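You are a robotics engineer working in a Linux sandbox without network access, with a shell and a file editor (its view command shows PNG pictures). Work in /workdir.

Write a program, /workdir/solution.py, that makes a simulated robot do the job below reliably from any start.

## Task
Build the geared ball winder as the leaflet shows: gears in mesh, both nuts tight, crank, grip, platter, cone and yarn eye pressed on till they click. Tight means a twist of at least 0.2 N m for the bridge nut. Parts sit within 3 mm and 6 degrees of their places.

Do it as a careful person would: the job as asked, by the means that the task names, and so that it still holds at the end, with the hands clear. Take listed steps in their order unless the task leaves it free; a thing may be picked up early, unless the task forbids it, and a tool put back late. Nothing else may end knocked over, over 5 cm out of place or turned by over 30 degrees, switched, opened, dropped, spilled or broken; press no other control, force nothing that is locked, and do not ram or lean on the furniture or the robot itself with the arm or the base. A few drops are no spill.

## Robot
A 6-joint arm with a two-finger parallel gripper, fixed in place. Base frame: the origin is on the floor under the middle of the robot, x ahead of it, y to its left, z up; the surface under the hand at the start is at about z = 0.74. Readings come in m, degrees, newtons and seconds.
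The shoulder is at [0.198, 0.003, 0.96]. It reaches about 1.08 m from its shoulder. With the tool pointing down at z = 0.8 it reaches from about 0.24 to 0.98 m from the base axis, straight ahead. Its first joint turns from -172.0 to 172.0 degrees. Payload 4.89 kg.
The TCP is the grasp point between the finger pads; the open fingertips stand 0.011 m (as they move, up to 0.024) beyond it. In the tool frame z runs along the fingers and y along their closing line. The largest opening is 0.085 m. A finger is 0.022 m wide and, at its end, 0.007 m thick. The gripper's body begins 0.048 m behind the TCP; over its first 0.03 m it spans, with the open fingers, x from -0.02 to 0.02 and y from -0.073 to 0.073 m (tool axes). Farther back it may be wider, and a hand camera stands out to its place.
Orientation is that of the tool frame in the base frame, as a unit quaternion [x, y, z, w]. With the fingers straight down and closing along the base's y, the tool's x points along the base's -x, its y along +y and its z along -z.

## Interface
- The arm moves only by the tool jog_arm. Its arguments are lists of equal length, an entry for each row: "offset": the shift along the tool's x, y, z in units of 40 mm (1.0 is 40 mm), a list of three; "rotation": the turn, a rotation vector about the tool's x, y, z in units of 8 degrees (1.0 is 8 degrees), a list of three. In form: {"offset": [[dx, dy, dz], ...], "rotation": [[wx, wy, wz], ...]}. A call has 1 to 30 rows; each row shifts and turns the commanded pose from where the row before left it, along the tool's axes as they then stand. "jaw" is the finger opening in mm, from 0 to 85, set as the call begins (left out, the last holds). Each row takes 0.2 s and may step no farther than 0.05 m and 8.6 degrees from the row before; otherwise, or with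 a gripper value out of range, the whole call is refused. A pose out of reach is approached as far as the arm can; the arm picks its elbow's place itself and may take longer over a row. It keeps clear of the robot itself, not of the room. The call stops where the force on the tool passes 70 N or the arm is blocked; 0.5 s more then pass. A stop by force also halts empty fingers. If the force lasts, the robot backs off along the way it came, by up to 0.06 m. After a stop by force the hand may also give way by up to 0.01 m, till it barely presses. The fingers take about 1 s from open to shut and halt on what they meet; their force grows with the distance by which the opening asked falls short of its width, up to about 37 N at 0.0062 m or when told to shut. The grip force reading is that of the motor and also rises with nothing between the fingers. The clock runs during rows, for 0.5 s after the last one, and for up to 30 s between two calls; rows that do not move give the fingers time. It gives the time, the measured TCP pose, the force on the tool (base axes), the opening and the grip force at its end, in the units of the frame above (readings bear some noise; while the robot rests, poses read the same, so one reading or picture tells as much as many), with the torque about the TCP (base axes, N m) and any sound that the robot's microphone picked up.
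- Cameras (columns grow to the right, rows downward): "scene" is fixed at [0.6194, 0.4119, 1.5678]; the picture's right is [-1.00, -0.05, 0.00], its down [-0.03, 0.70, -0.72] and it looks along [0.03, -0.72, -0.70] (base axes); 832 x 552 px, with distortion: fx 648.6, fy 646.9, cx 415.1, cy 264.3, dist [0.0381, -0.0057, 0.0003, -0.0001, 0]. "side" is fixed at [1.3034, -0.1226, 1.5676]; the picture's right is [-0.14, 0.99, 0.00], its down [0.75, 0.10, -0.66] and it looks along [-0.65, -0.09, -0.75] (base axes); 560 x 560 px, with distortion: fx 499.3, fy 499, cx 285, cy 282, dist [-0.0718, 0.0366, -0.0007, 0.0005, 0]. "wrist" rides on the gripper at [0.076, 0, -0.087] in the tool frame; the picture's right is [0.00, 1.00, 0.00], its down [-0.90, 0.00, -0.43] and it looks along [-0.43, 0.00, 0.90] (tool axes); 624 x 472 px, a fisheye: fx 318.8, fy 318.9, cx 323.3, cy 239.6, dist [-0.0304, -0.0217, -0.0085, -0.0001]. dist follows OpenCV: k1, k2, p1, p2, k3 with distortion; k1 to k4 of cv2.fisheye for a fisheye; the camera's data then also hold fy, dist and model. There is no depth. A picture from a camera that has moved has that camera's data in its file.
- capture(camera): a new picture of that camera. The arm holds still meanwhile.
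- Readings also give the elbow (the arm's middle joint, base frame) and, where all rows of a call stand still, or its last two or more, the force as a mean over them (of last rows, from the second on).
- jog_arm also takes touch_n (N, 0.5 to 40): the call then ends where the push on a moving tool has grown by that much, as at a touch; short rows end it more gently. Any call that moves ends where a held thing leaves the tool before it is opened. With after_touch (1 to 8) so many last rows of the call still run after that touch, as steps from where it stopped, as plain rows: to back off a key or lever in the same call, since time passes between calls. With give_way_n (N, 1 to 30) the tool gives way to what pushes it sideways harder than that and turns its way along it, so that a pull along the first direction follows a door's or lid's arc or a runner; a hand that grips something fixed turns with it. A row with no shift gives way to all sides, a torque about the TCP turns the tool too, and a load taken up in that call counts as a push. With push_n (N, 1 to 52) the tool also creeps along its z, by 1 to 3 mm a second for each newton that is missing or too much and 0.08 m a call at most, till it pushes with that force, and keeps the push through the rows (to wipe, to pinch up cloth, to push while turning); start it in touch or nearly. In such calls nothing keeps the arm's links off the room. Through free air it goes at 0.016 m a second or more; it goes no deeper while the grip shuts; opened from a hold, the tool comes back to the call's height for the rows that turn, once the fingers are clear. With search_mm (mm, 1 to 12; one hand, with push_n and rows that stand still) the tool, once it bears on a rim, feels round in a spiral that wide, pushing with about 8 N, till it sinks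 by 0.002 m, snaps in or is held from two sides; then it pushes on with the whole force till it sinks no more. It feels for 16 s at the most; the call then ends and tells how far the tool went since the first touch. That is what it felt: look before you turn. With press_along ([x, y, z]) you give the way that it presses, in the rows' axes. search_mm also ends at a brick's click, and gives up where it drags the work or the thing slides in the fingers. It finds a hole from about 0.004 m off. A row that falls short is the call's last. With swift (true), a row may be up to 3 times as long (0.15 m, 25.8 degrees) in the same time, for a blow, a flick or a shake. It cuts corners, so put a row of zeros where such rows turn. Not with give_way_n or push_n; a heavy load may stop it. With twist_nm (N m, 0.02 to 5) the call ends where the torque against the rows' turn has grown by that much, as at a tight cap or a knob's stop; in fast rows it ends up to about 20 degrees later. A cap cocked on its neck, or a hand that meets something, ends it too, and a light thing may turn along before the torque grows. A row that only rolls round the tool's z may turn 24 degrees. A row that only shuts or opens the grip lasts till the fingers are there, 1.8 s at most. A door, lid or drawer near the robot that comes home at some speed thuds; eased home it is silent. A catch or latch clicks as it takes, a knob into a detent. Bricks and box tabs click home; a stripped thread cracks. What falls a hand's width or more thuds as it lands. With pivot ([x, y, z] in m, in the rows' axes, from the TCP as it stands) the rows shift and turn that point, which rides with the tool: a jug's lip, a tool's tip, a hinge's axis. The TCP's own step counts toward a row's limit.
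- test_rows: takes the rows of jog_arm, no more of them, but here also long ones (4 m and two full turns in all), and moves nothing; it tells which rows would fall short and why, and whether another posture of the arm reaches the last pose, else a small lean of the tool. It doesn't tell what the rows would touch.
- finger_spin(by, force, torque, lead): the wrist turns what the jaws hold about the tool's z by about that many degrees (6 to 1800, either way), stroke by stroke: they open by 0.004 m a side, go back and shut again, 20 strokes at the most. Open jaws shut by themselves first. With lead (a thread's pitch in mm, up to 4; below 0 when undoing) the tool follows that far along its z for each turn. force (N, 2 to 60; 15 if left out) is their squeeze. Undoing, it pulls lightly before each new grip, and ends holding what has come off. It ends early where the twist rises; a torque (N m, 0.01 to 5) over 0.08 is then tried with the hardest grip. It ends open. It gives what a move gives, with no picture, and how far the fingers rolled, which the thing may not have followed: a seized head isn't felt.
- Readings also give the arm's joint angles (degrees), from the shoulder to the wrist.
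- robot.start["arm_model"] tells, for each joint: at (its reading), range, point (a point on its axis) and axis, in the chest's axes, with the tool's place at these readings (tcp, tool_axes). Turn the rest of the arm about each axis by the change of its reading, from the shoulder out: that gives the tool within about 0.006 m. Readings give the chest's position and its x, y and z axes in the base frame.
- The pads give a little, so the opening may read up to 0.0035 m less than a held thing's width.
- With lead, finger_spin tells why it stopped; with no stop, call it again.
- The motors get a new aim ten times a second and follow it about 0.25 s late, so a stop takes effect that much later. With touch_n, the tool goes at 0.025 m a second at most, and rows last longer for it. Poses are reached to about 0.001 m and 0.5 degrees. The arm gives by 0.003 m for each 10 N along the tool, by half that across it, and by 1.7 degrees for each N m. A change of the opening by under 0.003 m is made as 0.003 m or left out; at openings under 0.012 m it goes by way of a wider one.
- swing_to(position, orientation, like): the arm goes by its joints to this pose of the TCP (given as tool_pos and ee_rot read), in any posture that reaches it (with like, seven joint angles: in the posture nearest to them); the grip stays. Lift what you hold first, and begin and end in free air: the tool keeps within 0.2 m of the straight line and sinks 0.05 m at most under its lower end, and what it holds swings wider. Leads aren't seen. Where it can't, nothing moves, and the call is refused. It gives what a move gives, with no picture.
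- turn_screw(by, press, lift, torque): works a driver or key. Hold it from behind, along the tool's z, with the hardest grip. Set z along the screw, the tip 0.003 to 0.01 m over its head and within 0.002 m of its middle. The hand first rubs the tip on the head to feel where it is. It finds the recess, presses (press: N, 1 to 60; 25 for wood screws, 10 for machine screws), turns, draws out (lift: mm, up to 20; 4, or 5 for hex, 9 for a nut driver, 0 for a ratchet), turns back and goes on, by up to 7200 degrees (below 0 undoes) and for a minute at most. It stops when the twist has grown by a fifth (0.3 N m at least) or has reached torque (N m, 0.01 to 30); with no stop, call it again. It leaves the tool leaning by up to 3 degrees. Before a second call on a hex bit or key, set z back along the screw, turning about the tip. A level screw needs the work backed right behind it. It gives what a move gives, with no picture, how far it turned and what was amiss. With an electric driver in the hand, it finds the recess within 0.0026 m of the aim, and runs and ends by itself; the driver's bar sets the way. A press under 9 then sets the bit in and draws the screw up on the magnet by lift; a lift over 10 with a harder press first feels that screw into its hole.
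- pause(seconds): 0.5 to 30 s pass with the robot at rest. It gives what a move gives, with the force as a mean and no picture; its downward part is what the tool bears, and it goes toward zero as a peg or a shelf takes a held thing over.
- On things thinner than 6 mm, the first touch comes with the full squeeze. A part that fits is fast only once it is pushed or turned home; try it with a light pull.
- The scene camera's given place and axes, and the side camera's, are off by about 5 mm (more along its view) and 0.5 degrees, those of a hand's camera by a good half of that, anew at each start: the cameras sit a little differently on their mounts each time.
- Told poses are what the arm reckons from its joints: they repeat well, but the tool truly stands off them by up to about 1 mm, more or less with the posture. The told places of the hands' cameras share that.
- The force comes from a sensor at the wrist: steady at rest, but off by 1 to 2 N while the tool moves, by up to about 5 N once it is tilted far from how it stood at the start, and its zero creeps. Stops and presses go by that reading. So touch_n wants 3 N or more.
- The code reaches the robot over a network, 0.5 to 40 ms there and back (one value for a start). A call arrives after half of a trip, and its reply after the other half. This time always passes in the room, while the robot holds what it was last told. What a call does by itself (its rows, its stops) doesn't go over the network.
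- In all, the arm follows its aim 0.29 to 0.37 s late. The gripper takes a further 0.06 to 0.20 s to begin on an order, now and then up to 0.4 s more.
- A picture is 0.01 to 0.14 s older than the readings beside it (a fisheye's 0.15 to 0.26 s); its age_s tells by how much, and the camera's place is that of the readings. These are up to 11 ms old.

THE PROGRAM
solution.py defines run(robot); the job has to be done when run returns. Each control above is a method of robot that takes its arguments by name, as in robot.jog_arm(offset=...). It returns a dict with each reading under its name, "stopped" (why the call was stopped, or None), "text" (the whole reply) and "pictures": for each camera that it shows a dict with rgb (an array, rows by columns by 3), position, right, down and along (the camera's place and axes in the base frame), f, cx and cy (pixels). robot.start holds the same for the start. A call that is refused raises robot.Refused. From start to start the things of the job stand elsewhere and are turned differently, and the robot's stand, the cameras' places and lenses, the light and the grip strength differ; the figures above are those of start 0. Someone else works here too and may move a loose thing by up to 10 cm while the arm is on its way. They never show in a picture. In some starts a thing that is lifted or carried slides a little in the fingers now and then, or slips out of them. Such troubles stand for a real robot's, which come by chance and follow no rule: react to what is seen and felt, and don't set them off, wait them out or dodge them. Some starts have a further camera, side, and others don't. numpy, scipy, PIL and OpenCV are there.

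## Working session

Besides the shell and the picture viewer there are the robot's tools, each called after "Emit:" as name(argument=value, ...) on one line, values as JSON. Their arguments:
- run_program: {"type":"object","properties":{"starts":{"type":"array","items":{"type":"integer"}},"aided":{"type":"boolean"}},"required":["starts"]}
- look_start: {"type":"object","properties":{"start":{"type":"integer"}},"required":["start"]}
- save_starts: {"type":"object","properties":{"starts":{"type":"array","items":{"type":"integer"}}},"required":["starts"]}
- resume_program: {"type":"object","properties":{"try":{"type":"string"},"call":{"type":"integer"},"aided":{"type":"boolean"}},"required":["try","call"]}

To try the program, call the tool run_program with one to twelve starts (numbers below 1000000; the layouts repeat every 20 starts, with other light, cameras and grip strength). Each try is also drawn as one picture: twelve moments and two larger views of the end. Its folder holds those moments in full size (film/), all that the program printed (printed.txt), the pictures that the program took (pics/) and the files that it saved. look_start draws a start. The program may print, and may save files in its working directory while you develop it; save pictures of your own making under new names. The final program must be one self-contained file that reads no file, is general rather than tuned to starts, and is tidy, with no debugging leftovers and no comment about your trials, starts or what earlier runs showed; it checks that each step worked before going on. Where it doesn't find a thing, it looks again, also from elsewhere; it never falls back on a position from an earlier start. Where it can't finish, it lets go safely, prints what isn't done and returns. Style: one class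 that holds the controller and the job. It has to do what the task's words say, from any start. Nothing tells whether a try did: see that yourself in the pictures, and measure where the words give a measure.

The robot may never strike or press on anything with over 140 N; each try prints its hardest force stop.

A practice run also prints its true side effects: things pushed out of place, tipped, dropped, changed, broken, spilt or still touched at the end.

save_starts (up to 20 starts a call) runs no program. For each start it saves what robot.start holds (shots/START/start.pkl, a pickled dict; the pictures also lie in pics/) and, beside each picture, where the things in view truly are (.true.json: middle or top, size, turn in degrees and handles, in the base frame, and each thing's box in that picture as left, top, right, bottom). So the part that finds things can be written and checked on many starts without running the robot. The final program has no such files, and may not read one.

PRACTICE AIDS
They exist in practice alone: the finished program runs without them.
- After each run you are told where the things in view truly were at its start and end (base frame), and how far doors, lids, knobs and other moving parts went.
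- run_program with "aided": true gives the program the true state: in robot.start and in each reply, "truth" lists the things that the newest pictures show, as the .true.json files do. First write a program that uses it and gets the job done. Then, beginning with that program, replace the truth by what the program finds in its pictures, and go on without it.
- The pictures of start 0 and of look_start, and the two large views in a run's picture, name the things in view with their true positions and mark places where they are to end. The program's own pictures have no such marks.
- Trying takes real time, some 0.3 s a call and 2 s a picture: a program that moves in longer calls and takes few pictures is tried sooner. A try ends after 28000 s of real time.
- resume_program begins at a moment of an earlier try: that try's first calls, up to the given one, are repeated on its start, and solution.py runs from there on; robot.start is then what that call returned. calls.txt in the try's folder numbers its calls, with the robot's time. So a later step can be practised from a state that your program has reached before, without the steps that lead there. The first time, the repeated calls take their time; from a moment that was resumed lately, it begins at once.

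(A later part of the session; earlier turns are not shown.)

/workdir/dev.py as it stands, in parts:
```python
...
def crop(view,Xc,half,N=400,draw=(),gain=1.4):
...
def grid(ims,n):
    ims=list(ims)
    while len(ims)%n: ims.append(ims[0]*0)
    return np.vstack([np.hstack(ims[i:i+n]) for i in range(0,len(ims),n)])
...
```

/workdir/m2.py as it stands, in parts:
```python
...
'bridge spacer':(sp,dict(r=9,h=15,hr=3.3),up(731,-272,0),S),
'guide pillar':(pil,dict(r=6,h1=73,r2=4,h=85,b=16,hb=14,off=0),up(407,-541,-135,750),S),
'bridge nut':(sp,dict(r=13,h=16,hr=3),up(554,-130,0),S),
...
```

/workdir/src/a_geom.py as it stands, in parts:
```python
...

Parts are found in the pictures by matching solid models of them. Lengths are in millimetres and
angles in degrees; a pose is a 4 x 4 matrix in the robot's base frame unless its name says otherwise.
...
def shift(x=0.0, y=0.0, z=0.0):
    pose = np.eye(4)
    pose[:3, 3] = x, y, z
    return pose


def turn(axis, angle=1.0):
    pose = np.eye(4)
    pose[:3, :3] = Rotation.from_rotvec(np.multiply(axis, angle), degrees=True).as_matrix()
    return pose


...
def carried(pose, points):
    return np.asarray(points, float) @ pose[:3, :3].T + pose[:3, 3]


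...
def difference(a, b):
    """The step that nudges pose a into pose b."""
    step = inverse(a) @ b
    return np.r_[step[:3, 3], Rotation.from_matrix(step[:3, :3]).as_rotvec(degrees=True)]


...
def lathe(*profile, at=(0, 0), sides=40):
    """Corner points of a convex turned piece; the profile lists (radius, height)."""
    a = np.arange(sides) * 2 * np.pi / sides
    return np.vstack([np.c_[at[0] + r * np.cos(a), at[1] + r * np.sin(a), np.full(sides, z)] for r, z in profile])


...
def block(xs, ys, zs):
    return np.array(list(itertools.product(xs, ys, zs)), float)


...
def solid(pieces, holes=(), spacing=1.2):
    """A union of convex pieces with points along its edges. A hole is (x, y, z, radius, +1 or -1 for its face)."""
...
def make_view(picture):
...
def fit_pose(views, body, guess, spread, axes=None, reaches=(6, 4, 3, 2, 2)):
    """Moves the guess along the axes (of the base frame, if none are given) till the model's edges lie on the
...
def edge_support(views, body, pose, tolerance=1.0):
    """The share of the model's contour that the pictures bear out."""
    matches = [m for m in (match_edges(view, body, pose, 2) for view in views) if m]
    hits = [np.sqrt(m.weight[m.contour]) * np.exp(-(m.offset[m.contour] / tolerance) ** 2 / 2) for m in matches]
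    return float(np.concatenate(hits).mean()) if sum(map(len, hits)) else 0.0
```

```bash
cd /workdir; head -62 runs/005_start15/printed.txt | sed 's/array//g; s/  */ /g' | cut -c1-150 | grep -v chest; python3 - <<'E'
from lib import *
P=pickle.load(open('runs/005_start15/fingers.pkl','rb'))
ims=[(255*(p['rgb'][:,:,::-1]/255.)**0.6).astype(np.uint8) for p,o in P]
cv2.imwrite('v/a.jpg',np.vstack([np.hstack(ims[:3]),np.hstack(ims[3:])]))
E
```

```text
go (([0.2, 0.3, 0.3]), ([0.04, 0.11, 0.08])) [0.1, -0.1, -0.6] 0.0851 0.1 2.2 None
zero (([0.1, 0.1, 0.5]), ([0.04, 0.11, 0.08])) [-0.2, -0.4, -0.4] 0.0851 0.2 3.1 None
zero (([0.1, 0.1, 0.5]), ([0.04, 0.11, 0.08])) [-0.1, 0.0, -0.5] 0.0851 0.1 4.0 None
z+.2 (([0.1, 0.1, 0.5]), ([0.04, 0.11, 0.08])) [-0.3, -0.1, -0.5] 0.0851 0.0 4.9 None
z+.2 (([ 0. , 0. , -0.4]), ([0.04, 0.11, 0.08])) [-0.3, -0.3, -0.4] 0.0851 0.0 5.8 None
z+.2 (([ 0. , 0. , -0.4]), ([0.04, 0.11, 0.08])) [0.0, -0.5, 0.0] 0.0851 0.0 6.7 None
z+.2 (([ 0. , 0. , -0.4]), ([0.04, 0.11, 0.08])) [-0.1, -0.5, -0.3] 0.0851 0.1 7.5 None
y+.3 (([ 0. , 0. , -0.4]), ([0.04, 0.11, 0.08])) [-0.1, -0.7, -0.4] 0.0851 0.1 8.4 None
y+.3 (([ 0. , 0. , -0.4]), ([0.04, 0.11, 0.08])) [-0.2, -0.5, -0.3] 0.0851 0.0 9.3 None
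y+.3 (([ 0.3, 1.2, -0.6]), ([0.04, 0.11, 0.08])) [-0.2, -0.4, 0.0] 0.0851 0.1 10.2 None
go (([ 0.1, -0.6, -0.6]), ([0.04, 0.11, 0.08])) [-0.6, -0.2, 0.0] 0.0851 0.1 11.1 None
go (([0. , 0.4, 0.6]), ([-0.03, -0.36, -0.39])) [0.1, -0.6, -0.4] 0.0851 0.1 11.9 None
go (([ 0. , -0.5, -0.4]), ([0.19, 0.17, 0.08])) [0.1, -0.9, -0.5] 0.0851 0.1 12.8 None
there and back (([ 0.3, -0.3, 0. ]), ([0.19, 0.17, 0.08])) [-0.3, -0.2, -0.4] 0.0851 0.1 14.6 None
there and back (([0.2, 0.2, 0.1]), ([0.19, 0.17, 0.08])) [0.4, -0.4, -0.7] 0.0851 0.1 16.4 None
there and back (([ 0.4, -0.3, 0.2]), ([0.19, 0.17, 0.08])) [0.4, -0.7, -0.2] 0.0851 0.0 18.1 None
jaw 85 (([ 0.4, -0.3, 0.2]), ([0.04, 0.11, 0.08])) [0.2, -0.5, -0.3] 0.0851 0.1 19.0 None
touch (([ 0.1, -0.5, -90.6]), ([-0.11, 0.04, 0.08])) [0.0, -0.1, 0.5] 0.0851 0.1 23.6 stopped in row 15: the force on the tool changed by as much as w
clock: 23.6
tool_pos: [0.4701, -0.2205, 0.7594]
ee_rot: [0.382, 0.924, -0.001, 0.0]
contact_force: [0.0, -0.1, 0.5]
torque: [0.01, -0.02, 0.02]
finger_gap: 0.0851
finger_force: 0.1
joint angles: [-45.0, 23.2, 0.0, 129.8, 153.2, 90.1, -0.1]
elbow: [0.184, -0.113, 1.3508]
joints allow a turn about the tool's z of: [170.0, -170.0]
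stopped in row 15: the force on the tool changed by as much as was asked; the commanded pose now lies on the row's line, as far along as the tool got
zero (([ 0.1, -0.5, -90.6]), ([-0.15, -0.06, 0.08])) [0.1, -0.4, 0.4] 0.0851 0.3 24.9 None
+1 (([ 0.1, -0.5, -90.6]), ([-0.15, -0.06, 0.08])) [-0.1, 0.1, 2.6] 0.0851 0.4 25.8 None
up (([-0.3, 0.8, -1.1]), ([0.04, 0.11, 0.08])) [-0.4, -0.4, -0.6] 0.0851 0.1 27.1 None
jaw 60 (([-0.3, 0.7, -1. ]), ([0.19, 0.17, 0.08])) [-0.2, -0.6, -0.5] 0.0604 0.1 28.4 None
touch (([ 0.4, -0.5, -82.6]), ([-0.34, -0.23, 0.08])) [0.6, -0.4, 0.1] 0.0604 0.7 32.3 stopped in row 11: the force on the tool changed by as much as 
zero (([ 0.4, -0.5, -82.5]), ([-0.34, -0.23, 0.08])) [0.7, -0.2, 0.0] 0.0604 0.2 33.5 None
+1 (([ 0.4, -0.5, -82.6]), ([-0.3 , -0.12, 0.08])) [0.2, -0.3, 2.5] 0.0604 0.2 34.4 None
up (([ 0.1, -0.4, -1. ]), ([0. , 0. , 0.08])) [0.2, -0.5, -0.2] 0.0604 0.0 35.5 None
jaw 40 (([ 0.1, -0.5, -0.6]), ([0.04, 0.11, 0.08])) [0.0, 0.0, -0.4] 0.0405 0.2 36.8 None
touch (([ 0.2, 0.2, -78.9]), ([ 0.04, 0.11, -0.39])) [0.3, -0.5, 0.2] 0.0405 0.2 40.2 stopped in row 9: the force on the tool changed by as much as wa
zero (([ 0.2, 0.2, -78.8]), ([ 0.04, 0.11, -0.39])) [0.2, -0.2, 0.2] 0.0405 0.6 41.5 None
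+1 (([ 0.2, 0.2, -78.9]), ([ 0.04, 0.11, -0.39])) [0.1, 0.4, 2.7] 0.0405 0.6 42.4 None
up (([-1. , 0.4, -1.6]), ([0. , 0. , 0.08])) [0.5, -0.5, -1.0] 0.0405 0.0 43.5 None
jaw 25 (([-0.9, 0.4, -1.5]), ([0. , 0. , 0.08])) [0.1, -0.3, -0.5] 0.0253 0.0 44.9 None
touch (([ 0.8, -0.4, -77.4]), ([0. , 0. , 0.08])) [0.4, -0.7, 0.2] 0.0253 0.0 48.3 stopped in row 9: the force on the tool changed by as much as was a
zero (([ 0.8, -0.4, -77.4]), ([0. , 0. , 0.08])) [0.2, -0.7, 0.1] 0.0253 0.0 49.5 None
+1 (([ 0.8, -0.4, -77.4]), ([0. , 0. , 0.08])) [0.1, -0.2, 2.6] 0.0253 0.0 50.4 None
up (([-0.3, 0.1, -1.3]), ([-0.04, -0.11, 0.08])) [0.0, 0.2, -0.7] 0.0253 0.1 51.5 None
jaw 12 (([-0.2, 0.1, -1.2]), ([0. , 0. , 0.08])) [0.1, 0.1, -1.0] 0.0123 0.1 52.8 None
touch (([ 0.3, -0.3, -77.1]), ([0. , 0. , 0.08])) [0.0, -0.1, 0.3] 0.0123 0.0 56.1 stopped in row 8: the force on the tool changed by as much as was a
zero (([ 0.2, -0.3, -77.1]), ([0. , 0. , 0.08])) [0.0, 0.3, 0.1] 0.0123 0.1 57.4 None
+1 (([ 0.2, -0.3, -77.2]), ([0. , 0. , 0.08])) [-0.4, 0.8, 2.6] 0.0123 0.0 58.3 None
up (([-0.8, 0.7, -1.4]), ([-0.04, -0.11, 0.08])) [0.8, -0.5, -0.8] 0.0123 0.2 59.4 None
jaw 0 (([-0.8, 0.5, -1.3]), ([-0.04, -0.11, -0.28])) [0.5, -0.6, -1.0] 0.0 32.5 60.6 None
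touch (([ 0.4, 0.2, -77.5]), ([-0.04, -0.11, 0.23])) [0.1, -0.5, 0.1] 0.0 34.1 64.0 stopped in row 9: the force on the tool changed by as much as was 
zero (([ 0.4, 0.2, -77.5]), ([-0.04, -0.11, 0.23])) [0.2, -0.4, -0.3] 0.0 32.1 65.3 None
+1 (([ 0.4, 0.2, -77.6]), ([-0.04, -0.11, 0.23])) [-0.2, -0.2, 2.1] 0.0 34.9 66.2 None
up (([ 0. , -0.8, -1.2]), ([-0.19, -0.17, 0.23])) [0.2, -0.4, -0.7] 0.0 32.0 67.2 None
clock: 71.0
tool_pos: [0.4702, -0.2192, 0.7724]
ee_rot: [0.385, 0.923, 0.002, -0.002]
```

View /workdir/v/a.jpg

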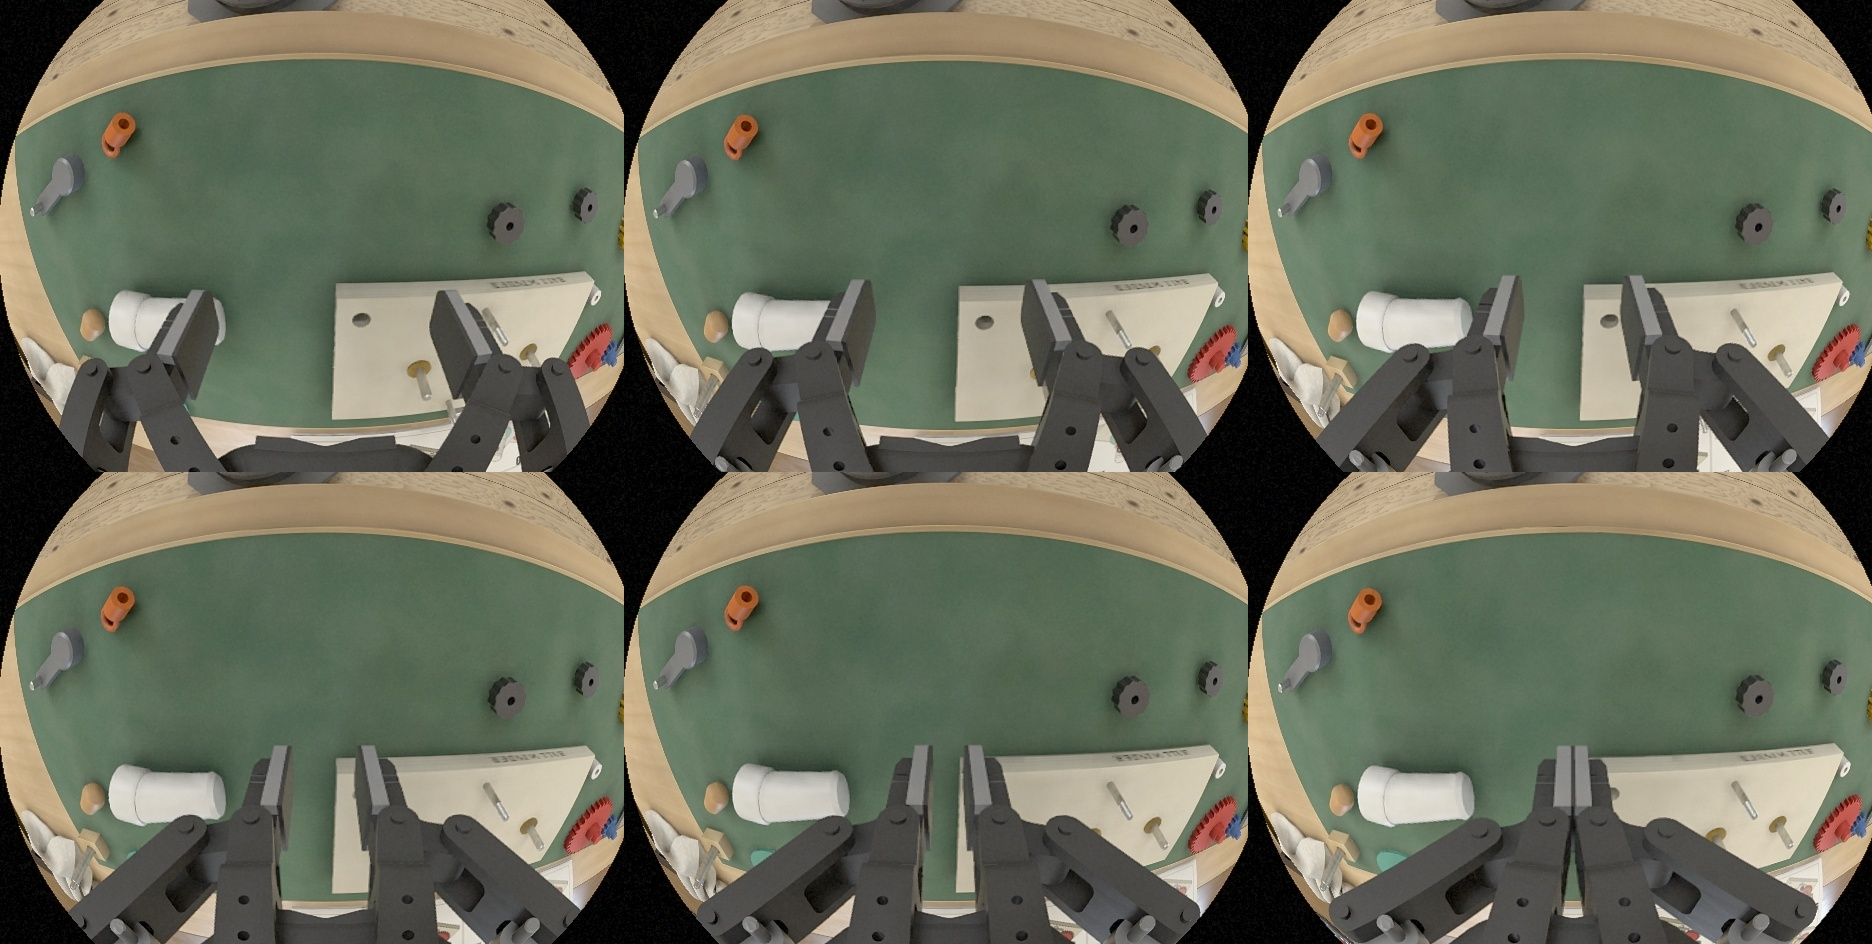

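```bash
cd /workdir
cat > h1.py <<'E'
from dev import *
def reach(g): return np.sqrt(57.5**2-(g/2-5.5)**2)-32.8
def hand(g):
    t=reach(g);h=g/2
    f=[block((-11,11),(h,h+7.5),(t-38,t)),
       np.vstack([block((-8,8),(h+7,h+10),(t-14,)),block((-9,9),(h+1,h+16),(t-38,t-50))]),
       np.vstack([block((-19.5,19.5),(h+2,h+27),(t-41,t-50)),block((-19.5,19.5),(8,min(73,h+52)),(-62,-88))])]
    P=f+[carried(turn(Z,180),p) for p in f]
    P+=[block((-20,20),(-40,40),(-48,-80)),lathe((39,-76),(39,-200),sides=12),
        carried(shift(76,0,-87)@turn(Y,-25.5),block((-17,17),(-17,17),(-32,2))),block((30,85),(-10,10),(-100,-125))]
    return solid(P,spacing=3)
ims=[]
for i,c in((1,'scene'),(3,'scene'),(5,'scene'),(8,'scene'),(6,'scene'),(0,'side'),(9,'scene'),(11,'scene')):
    s=pickle.load(open(f'shots/{i}/start.pkl','rb')); v=make_view(s['pictures'][c])
    T=shift(*np.array(s['tool_pos'])*1000); T[:3,:3]=Rotation.from_quat(s['ee_rot']).as_matrix()
    ims.append(crop(v,carried(T,[15,0,-70]),120,450,[(hand(85),T)],2))
cv2.imwrite('v/a.jpg',grid(ims,4))
leaf=solid([np.array([[x,y,z] for x in(-205,205) for y,z in((159,-28),(313,237),(315,236),(161,-28))])],spacing=10)
board=solid([block((-440,440),(-220,130),(-28,-20))],spacing=10)
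for i in range(20):
    s=pickle.load(open(f'shots/{i}/start.pkl','rb')); v=make_view(s['pictures']['scene'])
    T={t['name']:t for c in('scene','side','wrist') for t in json.load(open(f'shots/{i}/pics/000_{c}.true.json'))['things']}
    B=shift(*(np.array(T['guide pillar']['centre'][:2])*1000+[236.7,329]),768)@turn(Z,-135)
    B2=fit_pose([v],board,B,[10,10,.1,0,0,1],reaches=(10,8,6,4,2))
    Lp=fit_pose([v],leaf,B2,[20,20,.1,0,0,3],reaches=(14,10,8,6,4,2))
    print(i,difference(B,B2),difference(B2,Lp),round(edge_support([v],leaf,Lp),2),round(edge_support([v],board,B2),2))
E
python3 h1.py
```

```text
0 [-0.47  3.01 -0.03 -0.   -0.   -0.32] [ 6.41 -1.5   0.    0.   -0.    0.22] 0.83 0.73
1 [-1.16  6.69  0.01  0.    0.   -0.44] [ 0.51 -1.41  0.   -0.    0.    0.65] 0.59 0.81
2 [ 1.19  0.96 -0.03 -0.   -0.    0.56] [11.78 -1.99 -0.    0.    0.   -0.02] 0.7 0.56
3 [ 3.87 10.05 -0.04 -0.    0.   -0.22] [-7.28 -8.51 -0.   -0.    0.   -1.64] 0.55 0.81
4 [-3.08  5.35 -0.01 -0.    0.    0.53] [ -6.23 -19.84  -0.01   0.     0.    -0.38] 0.69 0.7
5 [ 0.92  5.13 -0.02 -0.   -0.   -0.27] [ 9.42 -8.42  0.01 -0.    0.    2.35] 0.79 0.72
6 [ 1.52  7.82  0.01  0.   -0.   -0.05] [-5.68  4.57 -0.01  0.    0.   -0.41] 0.79 0.7
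7 [-5.6  10.69 -0.03 -0.   -0.    0.32] [  8.48 -15.22  -0.03   0.     0.    -0.08] 0.74 0.6
8 [ 5.22 14.85 -0.01 -0.    0.    0.52] [  1.98 -10.36   0.02   0.     0.     0.05] 0.62 0.77
9 [-3.54  0.96  0.01  0.   -0.    0.12] [ -0.34 -22.84   0.01  -0.    -0.    -1.8 ] 0.77 0.65
10 [ 1.46  9.02 -0.01 -0.   -0.    0.43] [  4.71 -14.3   -0.02   0.     0.     0.15] 0.85 0.69
11 [1.34 0.55 0.   0.   0.   0.02] [ -8.62 -25.25  -0.01   0.     0.     0.07] 0.73 0.7
12 [-4.82 -5.35  0.01 -0.    0.    0.09] [  2.35 -15.97  -0.01   0.     0.     1.21] 0.72 0.59
13 [-3.52  6.43 -0.01 -0.    0.    0.25] [-10.79 -17.89  -0.01   0.     0.    -0.52] 0.77 0.73
14 [ 0.37  2.86 -0.04 -0.    0.    0.12] [  1.57 -10.65  -0.01   0.    -0.     0.3 ] 0.77 0.73
15 [ 0.29  0.9   0.   -0.   -0.    0.04] [ 3.52 -2.7   0.    0.    0.    0.19] 0.58 0.54
16 [-1.18  7.16 -0.01 -0.   -0.   -0.13] [-17.7   -5.15  -0.01   0.    -0.     0.62] 0.87 0.68
17 [-1.2   5.36 -0.03 -0.   -0.   -0.69] [ 15.22 -12.39  -0.03   0.     0.     0.57] 0.8 0.8
18 [-6.44 -1.9  -0.   -0.    0.    0.04] [ -1.7  -15.73  -0.02   0.     0.    -0.55] 0.79 0.77
19 [-8.46 -7.37  0.02  0.   -0.    0.69] [  7.56 -30.44   0.02  -0.     0.     0.14] 0.91 0.79
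```

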